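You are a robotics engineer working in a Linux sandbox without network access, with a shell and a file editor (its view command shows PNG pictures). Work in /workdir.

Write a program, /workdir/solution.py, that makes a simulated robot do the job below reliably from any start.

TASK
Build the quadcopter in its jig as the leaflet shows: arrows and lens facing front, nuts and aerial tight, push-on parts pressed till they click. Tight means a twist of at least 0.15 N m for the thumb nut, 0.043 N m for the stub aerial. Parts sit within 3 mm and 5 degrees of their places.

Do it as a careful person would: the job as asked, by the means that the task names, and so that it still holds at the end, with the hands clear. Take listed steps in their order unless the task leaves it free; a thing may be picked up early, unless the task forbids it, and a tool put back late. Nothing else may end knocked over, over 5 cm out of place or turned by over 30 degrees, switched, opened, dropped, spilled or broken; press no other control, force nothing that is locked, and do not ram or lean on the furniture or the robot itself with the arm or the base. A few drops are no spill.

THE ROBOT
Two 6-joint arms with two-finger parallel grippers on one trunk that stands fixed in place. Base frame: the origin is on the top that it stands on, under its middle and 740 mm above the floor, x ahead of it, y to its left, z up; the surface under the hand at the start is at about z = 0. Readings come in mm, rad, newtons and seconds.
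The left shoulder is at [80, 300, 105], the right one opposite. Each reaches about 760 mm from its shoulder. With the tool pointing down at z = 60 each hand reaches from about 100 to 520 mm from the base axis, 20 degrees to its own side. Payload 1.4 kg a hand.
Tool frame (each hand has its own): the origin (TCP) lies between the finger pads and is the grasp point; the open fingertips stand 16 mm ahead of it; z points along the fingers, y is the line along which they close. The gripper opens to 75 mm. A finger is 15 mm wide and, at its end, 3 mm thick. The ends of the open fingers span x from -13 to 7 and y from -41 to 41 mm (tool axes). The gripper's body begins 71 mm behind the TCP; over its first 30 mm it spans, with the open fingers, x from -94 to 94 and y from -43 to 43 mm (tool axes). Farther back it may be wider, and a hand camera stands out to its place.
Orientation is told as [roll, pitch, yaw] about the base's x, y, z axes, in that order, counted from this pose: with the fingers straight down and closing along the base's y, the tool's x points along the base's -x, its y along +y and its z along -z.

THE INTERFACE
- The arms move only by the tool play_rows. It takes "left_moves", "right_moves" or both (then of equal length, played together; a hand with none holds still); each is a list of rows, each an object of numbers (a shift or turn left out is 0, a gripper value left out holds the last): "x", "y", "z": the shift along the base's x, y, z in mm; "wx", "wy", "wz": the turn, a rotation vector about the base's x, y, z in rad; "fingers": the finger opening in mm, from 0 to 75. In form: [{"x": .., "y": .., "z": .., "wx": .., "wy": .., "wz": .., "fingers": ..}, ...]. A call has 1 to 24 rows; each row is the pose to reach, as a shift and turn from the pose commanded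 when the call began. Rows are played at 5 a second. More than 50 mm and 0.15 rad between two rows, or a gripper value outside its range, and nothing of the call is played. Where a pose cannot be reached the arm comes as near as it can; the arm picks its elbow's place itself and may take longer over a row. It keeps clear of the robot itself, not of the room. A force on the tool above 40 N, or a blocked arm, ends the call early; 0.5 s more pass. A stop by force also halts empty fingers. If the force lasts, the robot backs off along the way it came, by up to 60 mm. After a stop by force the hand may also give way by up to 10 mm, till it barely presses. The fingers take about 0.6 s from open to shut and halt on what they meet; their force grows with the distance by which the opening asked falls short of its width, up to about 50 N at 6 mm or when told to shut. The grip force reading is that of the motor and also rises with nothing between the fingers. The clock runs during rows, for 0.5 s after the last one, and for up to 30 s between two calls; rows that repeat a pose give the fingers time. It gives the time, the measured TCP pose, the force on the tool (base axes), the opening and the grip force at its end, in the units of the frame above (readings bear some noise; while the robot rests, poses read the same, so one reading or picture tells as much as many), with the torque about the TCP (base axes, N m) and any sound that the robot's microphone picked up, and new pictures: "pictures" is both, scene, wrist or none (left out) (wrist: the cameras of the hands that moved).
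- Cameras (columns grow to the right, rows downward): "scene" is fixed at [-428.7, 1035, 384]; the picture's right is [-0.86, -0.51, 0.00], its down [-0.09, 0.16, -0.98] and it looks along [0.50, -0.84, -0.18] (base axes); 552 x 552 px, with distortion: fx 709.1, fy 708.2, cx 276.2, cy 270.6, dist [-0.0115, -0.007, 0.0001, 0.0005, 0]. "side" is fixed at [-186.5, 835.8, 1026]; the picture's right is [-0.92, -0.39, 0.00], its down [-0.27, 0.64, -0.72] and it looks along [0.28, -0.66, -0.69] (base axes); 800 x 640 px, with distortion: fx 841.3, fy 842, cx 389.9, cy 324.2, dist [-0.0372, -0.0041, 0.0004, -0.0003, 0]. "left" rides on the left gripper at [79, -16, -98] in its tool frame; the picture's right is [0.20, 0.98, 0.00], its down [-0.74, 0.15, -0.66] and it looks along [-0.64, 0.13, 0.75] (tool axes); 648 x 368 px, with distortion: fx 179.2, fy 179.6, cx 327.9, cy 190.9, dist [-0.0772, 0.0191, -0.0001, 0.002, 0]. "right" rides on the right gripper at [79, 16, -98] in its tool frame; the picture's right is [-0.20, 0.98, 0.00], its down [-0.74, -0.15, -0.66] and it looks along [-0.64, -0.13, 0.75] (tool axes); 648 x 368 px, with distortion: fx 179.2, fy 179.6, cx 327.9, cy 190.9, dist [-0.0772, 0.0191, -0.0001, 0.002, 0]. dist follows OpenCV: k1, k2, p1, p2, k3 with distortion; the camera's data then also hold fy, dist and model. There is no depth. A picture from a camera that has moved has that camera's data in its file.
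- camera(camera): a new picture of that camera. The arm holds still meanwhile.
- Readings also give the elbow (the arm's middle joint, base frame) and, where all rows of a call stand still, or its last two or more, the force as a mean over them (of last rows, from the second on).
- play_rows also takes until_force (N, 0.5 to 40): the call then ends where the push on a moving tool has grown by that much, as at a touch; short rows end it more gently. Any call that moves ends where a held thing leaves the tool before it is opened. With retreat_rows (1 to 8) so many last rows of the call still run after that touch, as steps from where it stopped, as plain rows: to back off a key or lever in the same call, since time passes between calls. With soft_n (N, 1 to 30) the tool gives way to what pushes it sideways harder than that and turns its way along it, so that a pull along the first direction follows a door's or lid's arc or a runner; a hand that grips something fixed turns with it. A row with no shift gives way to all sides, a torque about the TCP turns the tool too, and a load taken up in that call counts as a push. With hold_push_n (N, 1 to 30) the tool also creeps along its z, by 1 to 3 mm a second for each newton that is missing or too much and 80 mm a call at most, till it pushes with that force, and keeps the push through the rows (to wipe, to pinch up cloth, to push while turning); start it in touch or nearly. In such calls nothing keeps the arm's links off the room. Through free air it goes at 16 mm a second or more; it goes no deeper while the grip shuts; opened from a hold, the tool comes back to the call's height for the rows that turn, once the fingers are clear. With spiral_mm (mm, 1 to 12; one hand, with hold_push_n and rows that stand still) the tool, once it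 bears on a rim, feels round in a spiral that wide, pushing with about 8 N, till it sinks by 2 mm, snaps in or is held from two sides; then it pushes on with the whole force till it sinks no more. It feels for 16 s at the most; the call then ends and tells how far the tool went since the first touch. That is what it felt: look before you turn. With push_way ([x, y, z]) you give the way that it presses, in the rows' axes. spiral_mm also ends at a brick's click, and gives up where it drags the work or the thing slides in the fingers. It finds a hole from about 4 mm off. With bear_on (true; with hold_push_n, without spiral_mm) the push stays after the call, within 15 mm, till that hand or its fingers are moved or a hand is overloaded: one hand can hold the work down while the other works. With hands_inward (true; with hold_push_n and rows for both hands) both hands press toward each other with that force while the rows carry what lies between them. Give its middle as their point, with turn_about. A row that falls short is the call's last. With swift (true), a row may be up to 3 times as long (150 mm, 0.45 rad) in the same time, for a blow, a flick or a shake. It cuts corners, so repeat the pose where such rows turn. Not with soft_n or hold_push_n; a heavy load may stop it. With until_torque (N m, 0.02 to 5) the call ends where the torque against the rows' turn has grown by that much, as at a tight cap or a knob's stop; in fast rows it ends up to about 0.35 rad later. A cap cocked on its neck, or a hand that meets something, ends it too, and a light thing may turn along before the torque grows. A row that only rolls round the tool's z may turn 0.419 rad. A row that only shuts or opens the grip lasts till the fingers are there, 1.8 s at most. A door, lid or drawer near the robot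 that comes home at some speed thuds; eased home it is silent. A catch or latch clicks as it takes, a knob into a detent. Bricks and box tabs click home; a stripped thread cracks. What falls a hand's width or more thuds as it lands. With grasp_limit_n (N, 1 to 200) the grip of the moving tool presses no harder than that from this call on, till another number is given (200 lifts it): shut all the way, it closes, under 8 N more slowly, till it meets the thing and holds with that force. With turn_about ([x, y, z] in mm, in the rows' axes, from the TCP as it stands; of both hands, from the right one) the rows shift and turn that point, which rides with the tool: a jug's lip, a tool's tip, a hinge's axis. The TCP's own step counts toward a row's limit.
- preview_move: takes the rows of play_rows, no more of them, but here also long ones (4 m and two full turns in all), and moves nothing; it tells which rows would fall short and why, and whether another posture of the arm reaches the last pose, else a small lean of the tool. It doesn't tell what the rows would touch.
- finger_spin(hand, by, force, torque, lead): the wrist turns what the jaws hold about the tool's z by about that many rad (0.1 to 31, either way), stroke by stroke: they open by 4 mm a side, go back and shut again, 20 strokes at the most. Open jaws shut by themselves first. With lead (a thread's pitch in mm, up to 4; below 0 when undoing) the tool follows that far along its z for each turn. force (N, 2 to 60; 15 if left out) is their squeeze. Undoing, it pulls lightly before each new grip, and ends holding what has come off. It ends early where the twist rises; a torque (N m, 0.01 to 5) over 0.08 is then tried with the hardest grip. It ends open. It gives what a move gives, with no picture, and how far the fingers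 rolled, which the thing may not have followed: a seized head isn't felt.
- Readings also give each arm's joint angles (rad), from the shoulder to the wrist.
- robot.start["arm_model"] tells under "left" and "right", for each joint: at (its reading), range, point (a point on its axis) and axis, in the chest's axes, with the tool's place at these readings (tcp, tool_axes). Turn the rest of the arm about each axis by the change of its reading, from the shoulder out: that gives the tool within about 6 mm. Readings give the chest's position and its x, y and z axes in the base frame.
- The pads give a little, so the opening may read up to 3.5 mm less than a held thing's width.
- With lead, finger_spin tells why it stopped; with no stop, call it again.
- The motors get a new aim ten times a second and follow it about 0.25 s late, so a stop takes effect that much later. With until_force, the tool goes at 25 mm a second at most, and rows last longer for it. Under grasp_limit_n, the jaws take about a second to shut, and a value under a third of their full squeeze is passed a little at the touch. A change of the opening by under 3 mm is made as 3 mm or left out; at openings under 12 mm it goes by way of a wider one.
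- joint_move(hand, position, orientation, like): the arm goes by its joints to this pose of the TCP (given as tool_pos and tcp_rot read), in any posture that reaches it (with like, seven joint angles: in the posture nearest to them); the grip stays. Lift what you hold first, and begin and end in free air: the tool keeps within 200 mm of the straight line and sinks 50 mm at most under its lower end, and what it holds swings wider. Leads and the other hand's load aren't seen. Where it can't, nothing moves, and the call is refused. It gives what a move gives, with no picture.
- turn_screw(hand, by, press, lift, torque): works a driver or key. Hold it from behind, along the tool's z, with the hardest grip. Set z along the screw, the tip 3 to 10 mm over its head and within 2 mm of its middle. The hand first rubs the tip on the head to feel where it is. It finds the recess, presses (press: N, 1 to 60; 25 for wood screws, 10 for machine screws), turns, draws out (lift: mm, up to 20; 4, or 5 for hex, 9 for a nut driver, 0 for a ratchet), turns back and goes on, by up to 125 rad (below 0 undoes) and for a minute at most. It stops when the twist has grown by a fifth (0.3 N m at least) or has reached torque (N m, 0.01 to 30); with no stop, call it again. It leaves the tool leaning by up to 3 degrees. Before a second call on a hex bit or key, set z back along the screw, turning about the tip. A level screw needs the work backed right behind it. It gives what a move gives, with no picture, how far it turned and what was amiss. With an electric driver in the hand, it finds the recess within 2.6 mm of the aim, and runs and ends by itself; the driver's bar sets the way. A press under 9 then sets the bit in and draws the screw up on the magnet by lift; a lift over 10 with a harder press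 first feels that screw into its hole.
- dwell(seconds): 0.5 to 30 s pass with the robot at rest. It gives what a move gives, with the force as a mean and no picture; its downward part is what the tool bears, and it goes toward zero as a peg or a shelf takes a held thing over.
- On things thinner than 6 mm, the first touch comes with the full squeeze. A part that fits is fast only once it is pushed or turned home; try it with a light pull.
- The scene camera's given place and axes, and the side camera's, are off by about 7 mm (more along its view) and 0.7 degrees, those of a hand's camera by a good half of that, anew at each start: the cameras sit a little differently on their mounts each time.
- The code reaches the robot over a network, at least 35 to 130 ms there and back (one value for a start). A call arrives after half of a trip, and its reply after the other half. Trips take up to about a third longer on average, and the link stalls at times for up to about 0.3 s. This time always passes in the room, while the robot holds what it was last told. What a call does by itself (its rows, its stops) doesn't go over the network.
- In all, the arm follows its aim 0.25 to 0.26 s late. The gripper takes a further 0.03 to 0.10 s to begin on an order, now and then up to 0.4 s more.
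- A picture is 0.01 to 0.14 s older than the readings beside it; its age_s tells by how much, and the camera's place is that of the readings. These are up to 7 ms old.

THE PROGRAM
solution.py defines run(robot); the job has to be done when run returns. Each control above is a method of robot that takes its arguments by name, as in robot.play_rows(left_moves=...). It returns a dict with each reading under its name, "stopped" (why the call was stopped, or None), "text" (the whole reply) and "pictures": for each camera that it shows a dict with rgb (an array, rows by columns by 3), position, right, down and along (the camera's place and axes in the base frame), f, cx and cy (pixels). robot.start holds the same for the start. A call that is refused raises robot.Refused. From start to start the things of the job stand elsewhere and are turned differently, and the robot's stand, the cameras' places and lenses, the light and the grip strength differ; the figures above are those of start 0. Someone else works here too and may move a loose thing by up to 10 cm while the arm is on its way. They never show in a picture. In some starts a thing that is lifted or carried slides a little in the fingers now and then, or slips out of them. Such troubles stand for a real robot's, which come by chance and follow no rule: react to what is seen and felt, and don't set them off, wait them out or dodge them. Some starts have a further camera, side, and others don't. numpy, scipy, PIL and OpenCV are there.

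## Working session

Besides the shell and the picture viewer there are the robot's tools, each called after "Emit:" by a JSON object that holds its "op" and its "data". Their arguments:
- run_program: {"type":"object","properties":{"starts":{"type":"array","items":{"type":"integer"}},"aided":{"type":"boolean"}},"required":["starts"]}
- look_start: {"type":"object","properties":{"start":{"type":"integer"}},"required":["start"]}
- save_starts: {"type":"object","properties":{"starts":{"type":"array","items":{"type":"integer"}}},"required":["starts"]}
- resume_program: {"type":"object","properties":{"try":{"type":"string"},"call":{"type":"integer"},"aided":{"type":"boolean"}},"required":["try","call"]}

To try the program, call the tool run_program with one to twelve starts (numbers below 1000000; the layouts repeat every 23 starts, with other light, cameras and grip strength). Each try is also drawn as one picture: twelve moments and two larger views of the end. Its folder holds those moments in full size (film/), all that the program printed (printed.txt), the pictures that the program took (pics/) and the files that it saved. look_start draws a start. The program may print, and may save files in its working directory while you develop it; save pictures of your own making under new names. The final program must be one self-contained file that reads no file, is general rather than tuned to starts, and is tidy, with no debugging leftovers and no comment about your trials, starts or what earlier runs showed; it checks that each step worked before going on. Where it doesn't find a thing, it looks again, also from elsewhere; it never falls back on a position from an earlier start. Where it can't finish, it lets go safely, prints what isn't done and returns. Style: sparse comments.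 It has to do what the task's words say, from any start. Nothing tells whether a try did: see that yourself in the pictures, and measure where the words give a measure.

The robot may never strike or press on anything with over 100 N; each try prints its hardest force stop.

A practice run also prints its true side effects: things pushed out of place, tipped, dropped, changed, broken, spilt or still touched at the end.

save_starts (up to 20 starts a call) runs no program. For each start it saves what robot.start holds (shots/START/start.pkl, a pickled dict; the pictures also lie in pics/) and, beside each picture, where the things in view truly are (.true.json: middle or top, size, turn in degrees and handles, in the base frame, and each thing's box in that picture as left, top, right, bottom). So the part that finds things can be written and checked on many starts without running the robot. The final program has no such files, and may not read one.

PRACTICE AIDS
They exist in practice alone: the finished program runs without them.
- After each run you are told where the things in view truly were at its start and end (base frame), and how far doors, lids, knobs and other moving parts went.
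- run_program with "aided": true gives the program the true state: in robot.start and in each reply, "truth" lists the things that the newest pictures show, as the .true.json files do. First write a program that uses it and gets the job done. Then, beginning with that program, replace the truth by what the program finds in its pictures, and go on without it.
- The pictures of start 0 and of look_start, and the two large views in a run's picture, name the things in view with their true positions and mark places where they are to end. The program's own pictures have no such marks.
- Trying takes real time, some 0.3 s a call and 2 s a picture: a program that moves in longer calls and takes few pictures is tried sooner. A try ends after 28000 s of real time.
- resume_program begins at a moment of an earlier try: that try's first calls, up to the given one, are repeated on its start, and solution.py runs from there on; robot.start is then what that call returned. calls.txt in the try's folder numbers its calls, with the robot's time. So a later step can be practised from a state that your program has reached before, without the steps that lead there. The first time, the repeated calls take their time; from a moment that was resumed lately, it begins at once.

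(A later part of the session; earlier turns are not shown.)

```bash
cd /workdir && cat src/c_models.py src/d_kin.py src/e_room.py src/f_find.py
```

```text
# ---------------------------------------------------------------- the things, in mm, as they sit in the finished quadcopter

GREY, BLACK, STEEL, WHITE = (178, 175, 170), (62, 62, 64), (190, 190, 190), (205, 205, 208)
MOSS, BRASS, HOLE, COAL = (68, 84, 74), (170, 135, 60), (25, 25, 28), (52, 52, 56)
RED, SAGE, COPPER, GREEN = (175, 52, 47), (85, 105, 97), (120, 75, 45), (55, 97, 70)
BLUE, YELLOW, SLATE = (48, 76, 135), (205, 155, 58), (88, 91, 99)
TEAL, ORANGE = (46, 135, 153), (215, 95, 42)
DECK, STUD, MAST = 30.0, 33.9, 59.8
CORNERS = [(1, 1), (1, -1), (-1, -1), (-1, 1)]


def rounded(x, y, z, r, colour):
    cuts = [(0, r, r), (r, 0, r), (r, r, 0), (0.42 * r,) * 3, (0.3 * r, 0.3 * r, r), (0.3 * r, r, 0.3 * r),
            (r, 0.3 * r, 0.3 * r)]
    return Solid([p for a, b, c in cuts for p in itertools.product((a - x, x - a), (b - y, y - b), (c, z - c))], colour)


def rim(x, y, wall, z, colour):
    inner = (x[0] + wall, x[1] - wall)
    return [box((x[0], inner[0]), (-y, y), z, colour), box((inner[1], x[1]), (-y, y), z, colour),
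            box(inner, (-y, wall - y), z, colour), box(inner, (y - wall, y), z, colour)]


def arrow(base, tip, width, z):
    return slab([(base, -width), (base, width), (tip, 0)], (z, z + 0.2), WHITE)


def plate_solids():
    z = (DECK - 3, DECK)
    solids = [box((-43.5, 43.5), (-43.5, 43.5), z, BLACK), arrow(6.9, -9.5, 7.7, DECK),
              box((-77.3, -43.5), (-15.7, 15.7), z, BLACK), box((43.5, 89.2), (-32.2, 32.2), z, BLACK),
              box((-11.75, 11.75), (-69.4, -43.5), z, BLACK), box((-11.75, 11.75), (43.5, 69.4), z, BLACK),
              rod(4.6, (DECK, 36.4), BRASS, (0, -MAST)), rod(2.7, (36.4, 42.2), BRASS, (0, -MAST)),
              rod(2.9, (DECK, 40), STEEL, (0, MAST))]
    solids += rim((-76.1, -49.3), 14.38, 3, (DECK, 35.2), YELLOW) + rim((50.5, 87.15), 31.57, 2.9, (DECK, 37.9), MOSS)
    for a, b in CORNERS:
        solids += [rod(2.25, (DECK, 50.8), STEEL, (STUD * a, STUD * b)), rod(1.46, (DECK, 34.7), STEEL, (20.9 * a, 20.9 * b))]
    return solids


def stand_solids():
    solids = [box((-97, 97), (-97, 97), (0, 8), GREY)]
    for a, b in CORNERS:
        solids += [rod(10.7, (8, DECK), GREY, (79.7 * a, 79.7 * b)), rod(10, (8, 12), HOLE, (STUD * a, STUD * b), 0.3),
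                   rod(5.4, (12, DECK - 3), HOLE, (STUD * a, STUD * b), 0.3)]
    return solids


def finger_solids(gap):
    solids = []
    for s in (-1, 1):
        tip = [(6.2, 0.2, 15.8), (6.2, 2.8, 15.8), (-5.8, 0.2, 15.8), (-5.8, 2.8, 15.8)]
        knee = [(6.3, 0.2, -11.4), (6.3, 7.6, -11.4), (-27, 0.2, -11.4), (-27, 3, -11.4)]
        root = [(6.1, 0.2, -44.7), (6.1, 21.6, -44.7), (-43, 0.2, -27), (-63, 0.2, -42), (-63, 15, -42)]
        solids += [Solid([(x, s * (gap / 2 + y), z) for x, y, z in piece], BLACK) for piece in (tip + knee, knee + root)]
        solids.append(box((-94, 9), (s * (gap / 2 + 0.2), s * (gap / 2 + 30)), (-70, -42.5), BLACK, 0))
    return solids + [box((-94, 12), (-50, 50), (-160, -62), BLACK, 0)]


@functools.lru_cache(64)
def gripper_model(gap):
    return Model(finger_solids(gap), 1.5)


def arm_solids():
    wires = [box((-50, -11), (y - 0.9, y + 0.9), (4.2, 5), colour, 0.2)
             for y, colour in ((1.9, (160, 135, 65)), (0, COAL), (-1.9, (140, 68, 58)))]
    return [box((-89.2, -8), (-8.1, 8.1), (0, 4.2), SAGE), rod(12.4, (0, 4.21), SAGE), rod(10, (4.2, 8.5), COPPER),
            lathe([(11.7, 8.5), (11.7, 18.6), (7.7, 20.8)], COAL), rod(1.66, (20.8, 27.8), STEEL),
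            spot(2.94, 4.2, HOLE, (-65.05, 0)), spot(2.37, 4.2, HOLE, (-83.44, 0))] + wires


def board_solids():
    solids = [box((-43, 43), (-43, 43), (0, 2.5), GREEN), box((-13.5, 13.5), (-13.5, 13.5), (2.5, 13.2), (150, 150, 153)),
              arrow(-30.3, -41.9, 5.4, 2.5), box((32, 41), (-9.1, 9.1), (2.5, 4), YELLOW)]
    for s in (-1, 1):
        solids += [rod(1.66, (13.2, 18.8), BRASS, (0, 10 * s))] + [spot(3, 2.5, HOLE, (x, 34 * s)) for x in (-34, 34)]
        solids += [box((x - 3.07, x + 3.07), (29.4 * s, 37.4 * s), (2.5, 3), COAL) for x in (-12, 0, 12)]
    return solids


def controller_solids():
    return [box((-16, 16), (-16, 16), (0, 8.55), BLUE), arrow(-0.3, -12.2, 5.6, 8.55),
            box((6.1, 13.85), (-5.9, 5.9), (8.55, 9.4), COAL)] + [spot(2.2, 8.55, HOLE, (0, y)) for y in (-10, 10)]


def propeller_solids(colour, twist):
    a = np.arange(24) * PI / 12
    outline = np.c_[21.2 * np.cos(a), 7.55 * np.sin(a), 0 * a]
    blade = Solid(np.vstack([outline, 0.7 * outline[::2] + 0.8 * UP, 0.7 * outline[::2] - 0.8 * UP]), colour)
    return [lathe([(6, 0), (6, 13), (0.8, 17)], colour)] + [
        blade.moved(pose(R=rz(turn)) @ pose((22.7, 0, 4.6), rx(twist))) for turn in (0, PI)]


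class Kind:
    """A kind of part. fold counts the turns about z after which it looks the same; 0 is for round things."""

    def __init__(self, name, solids, key, fold=1, count=1, lies=False):
        self.name, self.model, self.key, self.fold, self.count = name, Model(solids, 1.5), key, fold, count
        hulls = [ConvexHull(s.points) for s in solids]
        self.middle = np.average(self.model.centres, 0, [h.volume for h in hulls])
        keyed = (self.model.colours == key).all(1)
        self.key_middle = self.model.centres[keyed].mean(0)
        self.key_area = sum(h.area / 4 for h, k in zip(hulls, keyed) if k)
        self.radius = norm(self.model.corners - self.middle).max()
        self.skin = skin(solids, 7)
        self.rests = self.stable_poses()
        self.usual = [k for k, T in enumerate(self.rests) if k == 0 or lies and abs(T[2, 2]) < 0.5]

    def stable_poses(self):
        """The ways it can lie on a table, upright first, with its middle over the origin."""
        hull, ups = ConvexHull(self.model.corners), [UP]
        heights = -hull.equations @ np.r_[self.middle, 1]
        for k in np.argsort(heights):
            up = -hull.equations[k, :3]
            if (hull.equations @ np.r_[self.middle - up * heights[k], 1]).max() < 1e-3:
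                up = up if self.fold else np.array([np.hypot(*up[:2]), 0, up[2]])
                twins = [up, up * [-1, -1, 1]] if self.fold == 2 else [up]
                if max(u @ t for u in ups for t in twins) < 0.85:
                    ups.append(up)
        poses = []
        for up in ups:
            R = rot(unit(np.cross(up, UP) + [0, 1e-7, 0]) * np.arccos(np.clip(up[2], -1, 1)))
            poses.append(pose([*(-R @ self.middle)[:2], -(self.model.corners @ R[2]).min()], R))
        return poses


PLATE, STAND = Model(plate_solids(), 1.5), Model(stand_solids(), 1.5)
JIG = Kind('jig', stand_solids() + plate_solids(), YELLOW)
ARM = Kind('motor arm', arm_solids(), COAL, count=4)
BOARD = Kind('power board', board_solids(), GREEN)
NUT = Kind('thumb nut', [rod(6.7, (0, 9.5), RED), rod(12.5, (9.5, 19), RED), spot(2.5, 19, HOLE), spot(2.5, 0.06, HOLE)],
           RED, 0, 4)
CONTROLLER = Kind('flight controller', controller_solids(), BLUE)
DOME = Kind('dome cover', [lathe([(27.5, 0), (27.5, 25.6), (24, 33.9), (14, 38.5), (4, 40)], YELLOW)], YELLOW, 0)
BATTERY = Kind('battery', [rounded(14.35, 28, 25.5, 2.5, SLATE), box((-14.6, 14.6), (-8.8, 8.8), (5, 25.7), YELLOW)],
               YELLOW, 2)
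NOSE = Kind('nose camera', [rounded(9.9, 10.95, 24, 1.5, WHITE),
                            rod(6.75, (9.9, 16.9), COAL).moved(pose((0, 0, 15.2), ry(-PI / 2)))], WHITE)
PUCK = Kind('positioning puck', [rod(8.65, (0, 12.2), COAL), rod(6.6, (12.2, 24), COAL),
                                 lathe([(12.1, 24), (12.9, 25), (12.9, 32), (10.9, 34)], WHITE)], WHITE, 0, lies=True)
AERIAL = Kind('stub aerial', [rod(7.14, (0, 9.2), BRASS), lathe([(6.92, 9.2), (6.12, 40.5), (4.3, 42)], COAL),
                              spot(3.1, 0.05, HOLE)], COAL, 0, lies=True)
TEAL_PROP = Kind('teal propeller', propeller_solids(TEAL, 0.3), TEAL, 2, 2)
ORANGE_PROP = Kind('orange propeller', propeller_solids(ORANGE, -0.3), ORANGE, 2, 2)
KINDS = [BOARD, DOME, BATTERY, TEAL_PROP, ORANGE_PROP, CONTROLLER, NUT, PUCK, NOSE, ARM, AERIAL]

# ---------------------------------------------------------------- the arms' geometry

SHOULDER = {'left': np.array([60., 300., 0.]), 'right': np.array([60., -300., 0.])}
JOINT_LOW = np.array([-2.58, -1.536, 0.035, -1.536, 0.035, -2.059])
JOINT_HIGH = np.array([2.58, 2.059, 3.054, 1.536, 3.107, 2.059])
JOINT_ZERO = np.array([0, 0, PI / 2, PI / 2, PI / 2, 0])
JOINT_AT = np.array([(0, 0, 0), (20, 0, 105), (0, 0, 264), (245, 0, 60), (0, 0, -74), (0, 0, 0)], float)
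JOINT_AXIS = np.array([(0, 0, 1), (0, 1, 0), (0, 1, 0), (0, 1, 0), (-1, 0, 0), (0, 0, -1)], float)
LINK_MASS = np.array([0, 1.47, 0.98, 0.47, 0.4, 0.75])
LINK_MIDDLE = np.array([(0, 0, 0), (0, 0, 130), (120, 0, 55), (45, 0, -55), (0, 0, -5), (-5, 0, -75)], float)
FLANGE = pose((-44, 0, -166.3), DOWN)
MOUNT = {'left': pose((78.4, -16.4, -98.1), rot([-0.5995, -0.4875, 1.3028])),
         'right': pose((78.4, 16.4, -98.1), rot([-0.5150, -0.6317, 1.6894]))}


def links(side, q):
    """The frames of the six links, for one or many sets of joint angles."""
    a = (np.asarray(q) - JOINT_ZERO)[..., None, None]
    K = np.cross(np.eye(3), JOINT_AXIS[:, None])
    frames = np.zeros(a.shape[:-2] + (4, 4))
    frames[..., :3, :3] = np.eye(3) + np.sin(a) * K + (1 - np.cos(a)) * (K @ K)
    frames[..., :3, 3], frames[..., 3, 3] = JOINT_AT, 1
    frames[..., 0, :3, 3] += SHOULDER[side]
    for k in range(1, 6):
        frames[..., k, :, :] = frames[..., k - 1, :, :] @ frames[..., k, :, :]
    return frames


def forward(side, q):
    return links(side, q)[..., -1, :, :] @ FLANGE


def joints(side, T):
    """Joint angles for one or many tool poses; NaN where the arm is too short."""
    R = T[..., :3, :3]
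    wrist = T[..., :3, 3] - 44 * R[..., 0] - 166.3 * R[..., 2] - SHOULDER[side]
    turn = np.arctan2(wrist[..., 1], wrist[..., 0])
    c, s = np.cos(turn)[..., None], np.sin(turn)[..., None]
    out, across, up = c * R[..., 0, :] + s * R[..., 1, :], c * R[..., 1, :] - s * R[..., 0, :], R[..., 2, :]
    pitch = np.arctan2(-out[..., 2], -up[..., 2])
    swing = np.arcsin(np.clip(across[..., 2], -1, 1))
    roll = np.arctan2(across[..., 0], across[..., 1])
    u = np.hypot(wrist[..., 0], wrist[..., 1]) + 74 * np.sin(pitch) - 20
    v = wrist[..., 2] + 74 * np.cos(pitch) - 105
    d, upper, fore = np.hypot(u, v), 264., np.hypot(245, 60)
    with np.errstate(invalid='ignore'):
        lift = np.arctan2(u, v) - np.arccos((upper ** 2 + d * d - fore ** 2) / (2 * upper * d))
        bend = PI - np.arccos((upper ** 2 + fore ** 2 - d * d) / (2 * upper * fore)) + np.arctan2(60, 245)
    return np.stack([turn, lift, bend, pitch + PI - lift - bend, PI / 2 - swing, roll], -1)


def slack(q):
    """How far (rad) joint angles are from a joint's end or from full stretch."""
    room = np.minimum(np.minimum(q - JOINT_LOW, JOINT_HIGH - q).min(-1), (q[..., 2] - 0.42) / 2)
    return np.nan_to_num(room, nan=-1.0)


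def joint_axes(frames):
    return (frames[..., :3, :3] @ JOINT_AXIS[..., None])[..., 0]


def gravity_torques(side, q):
    frames = links(side, q)
    middles = (frames[..., :3, :3] @ LINK_MIDDLE[..., None])[..., 0] + frames[..., :3, 3]
    beyond = np.triu(np.ones((6, 6))) * LINK_MASS
    lever = beyond @ middles - frames[..., :3, 3] * beyond.sum(1)[:, None]
    return (np.cross(lever, [0, 0, -9.81e-3]) * joint_axes(frames)).sum(-1)


# ---------------------------------------------------------------- calibration

SIDES = ('left', 'right')
OFFSET, FLEX, CAMERA, FOOT, PLAY, ERRORS = slice(0, 6), slice(6, 12), slice(12, 18), slice(18, 24), 24, 25
ERROR_SPREAD = np.r_[np.array([1.2, 1.2, 1.2, 2.5, 2.5, 2.5, 0.001, 0.03, 0.06, 0.1, 0.1, 0.001]) * DEG,
                     [3] * 3, [0.35 * DEG] * 3, 12, 12, 7, 0.4 * DEG, 0.6 * DEG, 0.01 * DEG, 0.05 * DEG]
ERROR_USUAL = np.r_[np.zeros(6), np.array([0, 0.04, 0.07, 0.2, 0, 0]) * DEG, np.zeros(12), 0.06 * DEG]


class Calibration:
    """Estimates each arm's errors together with the poses of the things that its camera has seen.

    lag is the way (-1 to 1) in which the first joint last took up its play.
    """

    def __init__(self):
        self.usual = {side: ERROR_USUAL.copy() for side in SIDES}
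        self.errors = {side: ERROR_USUAL.copy() for side in SIDES}
        self.prior = {side: np.diag(ERROR_SPREAD ** 2) for side in SIDES}
        self.doubt = {side: np.diag(ERROR_SPREAD ** 2) for side in SIDES}
        self.sightings = []

    def set_mount(self, side, step, covariance):
        self.usual[side][CAMERA] = self.errors[side][CAMERA] = step
        self.prior[side][CAMERA, CAMERA] = covariance

    def foot(self, side):
        return nudged(pose(SHOULDER[side]), self.errors[side][FOOT]) @ pose(-SHOULDER[side])

    def true_joints(self, side, q, lag=0):
        e = self.errors[side]
        return q + e[OFFSET] + e[FLEX] * gravity_torques(side, q) - np.multiply.outer(lag, np.eye(6)[0]) * e[PLAY]

    def frames(self, side, q, lag=0):
        return self.foot(side) @ links(side, self.true_joints(side, q, lag))

    def tool(self, side, q, lag=0):
        return self.frames(side, q, lag)[..., -1, :, :] @ FLANGE

    def readings(self, side, T, lag=0):
        """What the joints read when the tool truly is at T."""
        true = q = joints(side, inv(self.foot(side)) @ T)
        for _ in range(2):
            q = q + true - self.true_joints(side, q, lag)
        return q

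    def mount(self, side):
        return nudged(MOUNT[side], self.errors[side][CAMERA])

    def slopes(self, side, q, lag, points):
        """How points that ride on the camera shift and turn with each of the arm's errors: (n, 6, ERRORS)."""
        def turns(axes, about):
            return np.concatenate([np.cross(axes, points[:, None] - about), axes], -1)

        def shifts(axes):
            return np.concatenate([axes, 0 * axes], -1)

        frames = self.frames(side, q, lag)
        tool = frames[:, -1] @ FLANGE
        own, world = tool[:, :3, :3].transpose(0, 2, 1), np.tile(np.eye(3), (len(q), 1, 1))
        by_joint = turns(joint_axes(frames), frames[..., :3, 3])
        return np.concatenate([by_joint, by_joint * gravity_torques(side, q)[..., None], shifts(own),
                               turns(own, (tool @ self.mount(side))[:, None, :3, 3]), shifts(world),
                               turns(world, SHOULDER[side]), -by_joint[:, :1] * lag[:, None, None]], 1).transpose(0, 2, 1)

    def add(self, view, mark, seen_at, covariance):
        """mark is a body with an anchor, which is the prior mean and covariance of its pose."""
        self.sightings.append((view.side, view.q, view.lag, mark, inv(view.T) @ seen_at, np.linalg.inv(covariance)))

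    def solve(self, rounds=2):
        marks = list({id(s[3]): s[3] for s in self.sightings}.values())
        slot = {id(m): 2 * ERRORS + 6 * k + np.arange(6) for k, m in enumerate(marks)}
        slot.update({side: ERRORS * k + np.arange(ERRORS) for k, side in enumerate(SIDES)})
        n = 2 * ERRORS + 6 * len(marks)
        for _ in range(rounds):
            H, g = np.zeros((n, n)), np.zeros(n)
            priors = [(id(m), m.anchor[1], gap_between(m.anchor[0], m.T)) for m in marks]
            for key, covariance, miss in priors + [(s, self.prior[s], self.usual[s] - self.errors[s]) for s in SIDES]:
                info = np.linalg.inv(covariance)
                H[np.ix_(slot[key], slot[key])], g[slot[key]] = info, info @ miss
            self.misfit = []
            for side in {s[0] for s in self.sightings}:
                _, q, lag, things, relative, infos = zip(*[s for s in self.sightings if s[0] == side])
                q, lag = np.array(q), np.array(lag, float)
                seen = self.tool(side, q, lag) @ self.mount(side) @ np.array(relative)
                for mark, info, T, J in zip(things, infos, seen, self.slopes(side, q, lag, seen[:, :3, 3])):
                    r, J = gap_between(mark.T, T), np.c_[J, -np.eye(6)]
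                    self.misfit.append((side, mark, r, r @ info @ r))
                    W = J.T @ info / np.sqrt(1 + r @ info @ r / 12)
                    idx = np.r_[slot[side], slot[id(mark)]]
                    H[np.ix_(idx, idx)] += W @ J
                    g[idx] += W @ r
            step = np.linalg.solve(H, g)
            for side in SIDES:
                self.errors[side] = self.errors[side] + step[slot[side]]
            for m in marks:
                m.T = nudged(m.T, step[slot[id(m)]])


# ---------------------------------------------------------------- room to move

FINGER_TIP = skin(finger_solids(0)[3:4], 3)
FINGER_ROOT = skin(finger_solids(0)[4:6], 11)
HAND = {side: skin([box((-94, 12), (-50, 50), (-160, -64), BLACK),
                    box((-21, 21), (-21, 21), (-24, 2), BLACK).moved(MOUNT[side]),
                    box((12, 70), (-15, 15), (-135, -100), BLACK)], 13) for side in SIDES}
LINKS = [(2, skin([box((-45, 260), (-38, 38), (-40, 95), BLACK)], 40)),
         (3, skin([box((-40, 100), (-36, 36), (-108, 35), BLACK)], 25))]
BULK = [(1, (0, 0, 60), 50), (1, (0, 0, 160), 45), (2, (0, 0, 10), 60), (2, (90, 0, 60), 42), (2, (170, 0, 60), 42),
        (3, (0, 0, 0), 50), (3, (55, 0, -70), 50), (5, (0, 0, -20), 50), (5, (0, 0, -100), 85),
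        (5, (-120, 0, -60), 38), (5, (-44, 0, -150), 48)]


def finger_points(points, gap):
    one = points + [0, gap / 2, 0]
    return np.vstack([one, one * [1, -1, 1]])


def placed(T, points):
    """Points in many frames at once: (..., n, 3)."""
    return points @ np.swapaxes(T[..., :3, :3], -1, -2) + T[..., None, :3, 3]


def bulk(frames):
    """Middles of the balls that stand for an arm."""
    return np.stack([placed(frames[..., k, :, :], np.array([at], float))[..., 0, :] for k, at, _ in BULK], -2)


def apart(frames, other):
    """The distance between two arms."""
    radii = np.array([r for *_, r in BULK])
    return (norm(bulk(frames)[..., None, :] - bulk(other)) - radii - radii[:, None]).min((-1, -2))


class Heights:
    """A map of how high things stand, in tenths of a millimetre and a cell to the millimetre."""

    ORIGIN, SHAPE = np.array([-200, -640]), (1400, 1050)

    def __init__(self, ground=0, solids=()):
        self.map = np.zeros(self.SHAPE, np.int16)
        self.map[:] = ground
        for points in solids:
            cells = points[:, :2] - self.ORIGIN
            lo = np.maximum(cells.min(0).astype(int) - 1, 0)
            patch = self.map[lo[1]:int(cells[:, 1].max()) + 3, lo[0]:int(cells[:, 0].max()) + 3]
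            if patch.size:
                outline = cv2.convexHull(np.round((cells - lo) * 8).astype(np.int32))
                mask = cv2.fillConvexPoly(np.zeros(patch.shape, np.uint8), outline, 1, shift=3)
                np.maximum(patch, mask * np.int16(10 * points[:, 2].max()), out=patch)
        self.wider = {0: self.map}

    @classmethod
    def cells(cls):
        return np.float32(np.ogrid[:cls.SHAPE[1]] + cls.ORIGIN[0]), np.float32(np.ogrid[:cls.SHAPE[0]] + cls.ORIGIN[1])[:, None]

    @classmethod
    def lookup(cls, values, points):
        i = np.clip((points[..., 1] - cls.ORIGIN[1] + 0.5).astype(int), 0, cls.SHAPE[0] - 1)
        j = np.clip((points[..., 0] - cls.ORIGIN[0] + 0.5).astype(int), 0, cls.SHAPE[1] - 1)
        return values[i, j]

    def above(self, points, margin):
        """The points' heights over whatever stands within margin of them."""
        if margin not in self.wider:
            grown = self.map
            for k in range(margin):
                grown = cv2.dilate(grown, cv2.getStructuringElement(cv2.MORPH_RECT if k % 2 else cv2.MORPH_CROSS, (3, 3)))
            self.wider[margin] = grown
        return points[..., 2] - self.lookup(self.wider[margin], points) / 10

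    def room(self, side, frames, gap, extra=0, load=None):
        """By how much an arm with these link frames clears everything; extra widens the margins."""
        if frames.ndim > 3 and len(frames) > 150:
            return np.concatenate([self.room(side, frames[k:k + 150], gap, extra, load) for k in range(0, len(frames), 150)])
        tool = frames[..., -1, :, :] @ FLANGE
        body = np.vstack([finger_points(FINGER_ROOT, gap), HAND[side]])
        tips = finger_points(FINGER_TIP, gap) if load is None else np.vstack([finger_points(FINGER_TIP, gap), load])
        room = np.minimum(self.above(placed(tool, tips[::3] if extra > 4 else tips), max(2 + extra, 1)).min(-1),
                          self.above(placed(tool, body), 6 + extra).min(-1) - 3)
        for k, points in LINKS:
            room = np.minimum(room, self.above(placed(frames[..., k, :, :], points), 6 + extra).min(-1) - 10)
        return room


# ---------------------------------------------------------------- finding things in a picture

def likeness(seen, wanted, slack=0.33):
    """How well (0 to 1) tones match, allowing for shade and sheen."""
    d, depth = seen - wanted, norm(wanted[..., 1:])
    way = unit(wanted[..., 1:] + 1e-6)
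    along, across = (d[..., 1:] * way).sum(-1), d[..., 1] * way[..., 1] - d[..., 2] * way[..., 0]
    return np.exp(-0.5 * ((d[..., 0] / slack) ** 2 + (along / (0.05 + 0.3 * depth)) ** 2
                          + (across / (0.05 + 0.13 * depth)) ** 2))


def grid(lo, hi, step):
    return np.stack(np.meshgrid(np.arange(lo[0], hi[0], step), np.arange(lo[1], hi[1], step)), -1)


def reduced(view, shape):
    return cv2.resize(np.float32(view.exposure.raw), shape[::-1], interpolation=cv2.INTER_AREA)


def even_out(view, on_table, table_colour):
    """Scales the picture so that the table has its usual colour everywhere; on_table marks every fourth pixel."""
    d = tones(reduced(view, on_table.shape)) - tones(table_colour)
    plain = on_table & (norm(d[..., 1:]) < 0.06) & (abs(d[..., 0]) < 0.6)
    usual = np.median(d[plain, 0]) if plain.sum() > 100 else 0
    shade = cv2.medianBlur(np.uint8(128 + 200 * np.where(plain, d[..., 0], usual)), 25)
    view.exposure = Exposure(view.exposure.raw, TABLE / table_colour, np.exp(cv2.blur(np.float32(shade), (9, 9)) / 200 - 0.64))


def blots(view, colour, mask=True):
    """Patches of a colour within the mask: middle and area in pixels."""
    colour, layers = np.array(colour, float), view.layers()
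    shades = colour, 0.68 * colour, 0.6 * colour + 0.3 * colour.mean()
    like = np.max([likeness(layers.tones, np.float32(tones(shade))) for shade in shades], 0)
    found = np.uint8((like * (1 - layers.bare) > 0.45) & mask)
    found = cv2.morphologyEx(found, cv2.MORPH_CLOSE, np.ones((3, 3)))
    _, _, stats, middles = cv2.connectedComponentsWithStats(found)
    return [(m, a) for m, a in zip(middles[1:], stats[1:, cv2.CC_STAT_AREA]) if a >= 12]


class Look:
    """What a body would look like in a view, on a thinned-out set of pixels."""

    def __init__(self, view, body, pixels=500, others=()):
        uv = view.project(apply(body.T, body.model.corners))
        lo, hi = np.clip(uv.min(0) - 3, -60, view.size), np.clip(uv.max(0) + 4, 1, view.size + 60)
        step = max(1.0, np.sqrt(np.prod(np.maximum(hi - lo, 1)) / pixels))
        uv = grid(lo, np.maximum(hi, lo + 1), step)
        which, solid, depth, colour = view.trace([body, *others], view.rays(uv))
        own = (which == 0).reshape(uv.shape[:2])
        self.whole = (view.trace([body], view.rays(uv))[0] == 0).sum() if others else own.sum()
        self.uv, self.wanted, self.solid = uv[own], tones(colour[which == 0]), solid[which == 0]
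        self.area = (step * depth[which == 0].mean() / view.focal[0]) ** 2 if own.any() else 0.0

    def scores(self, view, shifts):
        """Per shift and pixel: 1 where the picture shows the body, below 0 where it shows bare table."""
        uv = self.uv + shifts[:, None]
        like, bare = likeness(view.sample(uv, 'tones'), self.wanted), view.sample(uv, 'bare')
        return (like * (1 - bare) - (1 - like) * (0.1 + 0.6 * bare)) * view.inside(uv, 0)


def resting(kind, rest, at, turn):
    return pose([at[0], at[1], 0], rz(turn)) @ kind.rests[rest]


def guesses(view, kind, rest, middle, reach):
    """Poses in which a part would account for a patch of colour, the likeliest first."""
    T = kind.rests[rest]
    key = apply(T, kind.key_middle)
    at = view.on_plane(middle, key[2])[0]
    span = 2 * PI / (kind.fold or 1) if rest == 0 else 2 * PI
    turns = [0] if not kind.fold and abs(T[2, 2]) > 0.9 else np.arange(0, span - 0.01, 5 * DEG if kind.radius > 40 else 15 * DEG)
    shifts = grid((-reach, -reach), (reach + 0.1, reach + 0.1), reach / 3).reshape(-1, 2)
    found = []
    for turn in turns:
        body = Body(kind.model, resting(kind, rest, at - rz(turn) @ key, turn))
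        look = Look(view, body)
        if len(look.uv) > 5:
            total = look.scores(view, shifts).sum(1) * look.area
            found.append((total.max(), turn, shifted(body.T, view.on_plane(middle + shifts[total.argmax()], key[2])[0] - at)))
    kept = []
    for total, turn, T in sorted(found, key=lambda f: -f[0]):
        if total > 0.8 * max(f[0] for f in found) and all(abs(wrap(turn - t, span)) > 0.7 for t, _ in kept):
            kept.append((turn, T))
    return [T for _, T in kept[:4]]


class Part(Body):
    """state is loose, held or fitted; rest tells in which of its kind's ways a loose part lies."""

    def __init__(self, kind, T, rest=0):
        super().__init__(kind.model, T)
        self.kind, self.rest, self.state = kind, rest, 'loose'

    def middle(self):
        return apply(self.T, self.kind.middle)

    def looks_right(self):
        return self.shown > 0.5 and self.match > 0.1 and self.support > 0.45 and self.support + self.match > 0.85

    def seems_there(self):
        """A milder test, for a part that is expected and lies in the gripper's shadow."""
        return self.match > -0.15 and self.support + max(self.match, 0) > 0.42

    def is_gone(self):
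        """Whether much bare table shows in its place. Glare alone does not make it so."""
        return self.match < -0.22 and self.support < 0.45


def backdrop(bodies, around, within=170):
    return [Body(b.model, b.T, tracked=False) for b in bodies if norm(b.T[:3, 3] - around) < within]


def refit(view, part, others, shift=4, coarse=0, turn=8):
    """A loose part as this view has it, judged."""
    seen = Part(part.kind, part.T, part.rest)
    seen.spread = spread_of((shift, shift, 0.02), (0.02, 0.02, turn))
    others = backdrop(others, part.T[:3, 3])
    fit([view], [seen, *others], (4, 2.5, 1.5), coarse)
    judge(view, seen, others)
    return seen


def explain(view, middle, area, kinds, others, any_rest=False):
    """The part that best accounts for a patch of colour, or None."""
    found = []
    for kind in kinds:
        scale = view.focal[0] / norm(view.on_plane(middle, 10)[0] - view.T[:3, 3])
        if 0.2 < area / scale ** 2 / kind.key_area < 4.5:
            for rest in range(len(kind.rests)) if any_rest else kind.usual:
                found += [refit(view, Part(kind, T, rest), others)
                          for T in guesses(view, kind, rest, middle, max(3, 0.3 * scale * kind.radius))]
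    return max(found, key=lambda part: part.merit, default=None)


def judge(view, body, others=()):
    """Leaves in the body the share of its area that looks right (match) and that area in square mm (merit)."""
    look = Look(view, body, 2500, view.with_riders(list(others)))
    scores = look.scores(view, np.zeros((1, 2)))[0]
    body.match = scores.mean() if len(scores) > 5 else 0.0
    body.shown = len(scores) and view.inside(look.uv, 0).mean() * len(scores) / look.whole
    body.merit = scores.sum() * look.area * (0.3 + body.support)


def find_jig(view):
    """The jig in a view whose pose is only roughly known, or None."""
    best = None
    for middle, area in blots(view, YELLOW):
        at = view.on_plane(middle, DECK)[0]
        if not 40 < area * (norm(at - view.T[:3, 3]) / view.focal[0]) ** 2 < 1500 or norm((at[:2] - [300, 0]) / [170, 220]) > 1:
            continue
        for T in guesses(view, JIG, 0, middle, 9):
            rough = Body(JIG.model, T)
            judge(view, rough)
            for farther in (0, -0.07, 0.07) if rough.match > 0.1 else ():
                body = Body(JIG.model, shifted(T, farther * (at - view.T[:3, 3])), spread_of(15, 4))
                fit([view], [body], (10, 7, 5, 4, 3, 2))
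                if body.extent > 500 and body.support > (best.support if best else 0.45):
                    best = body
    return best
```

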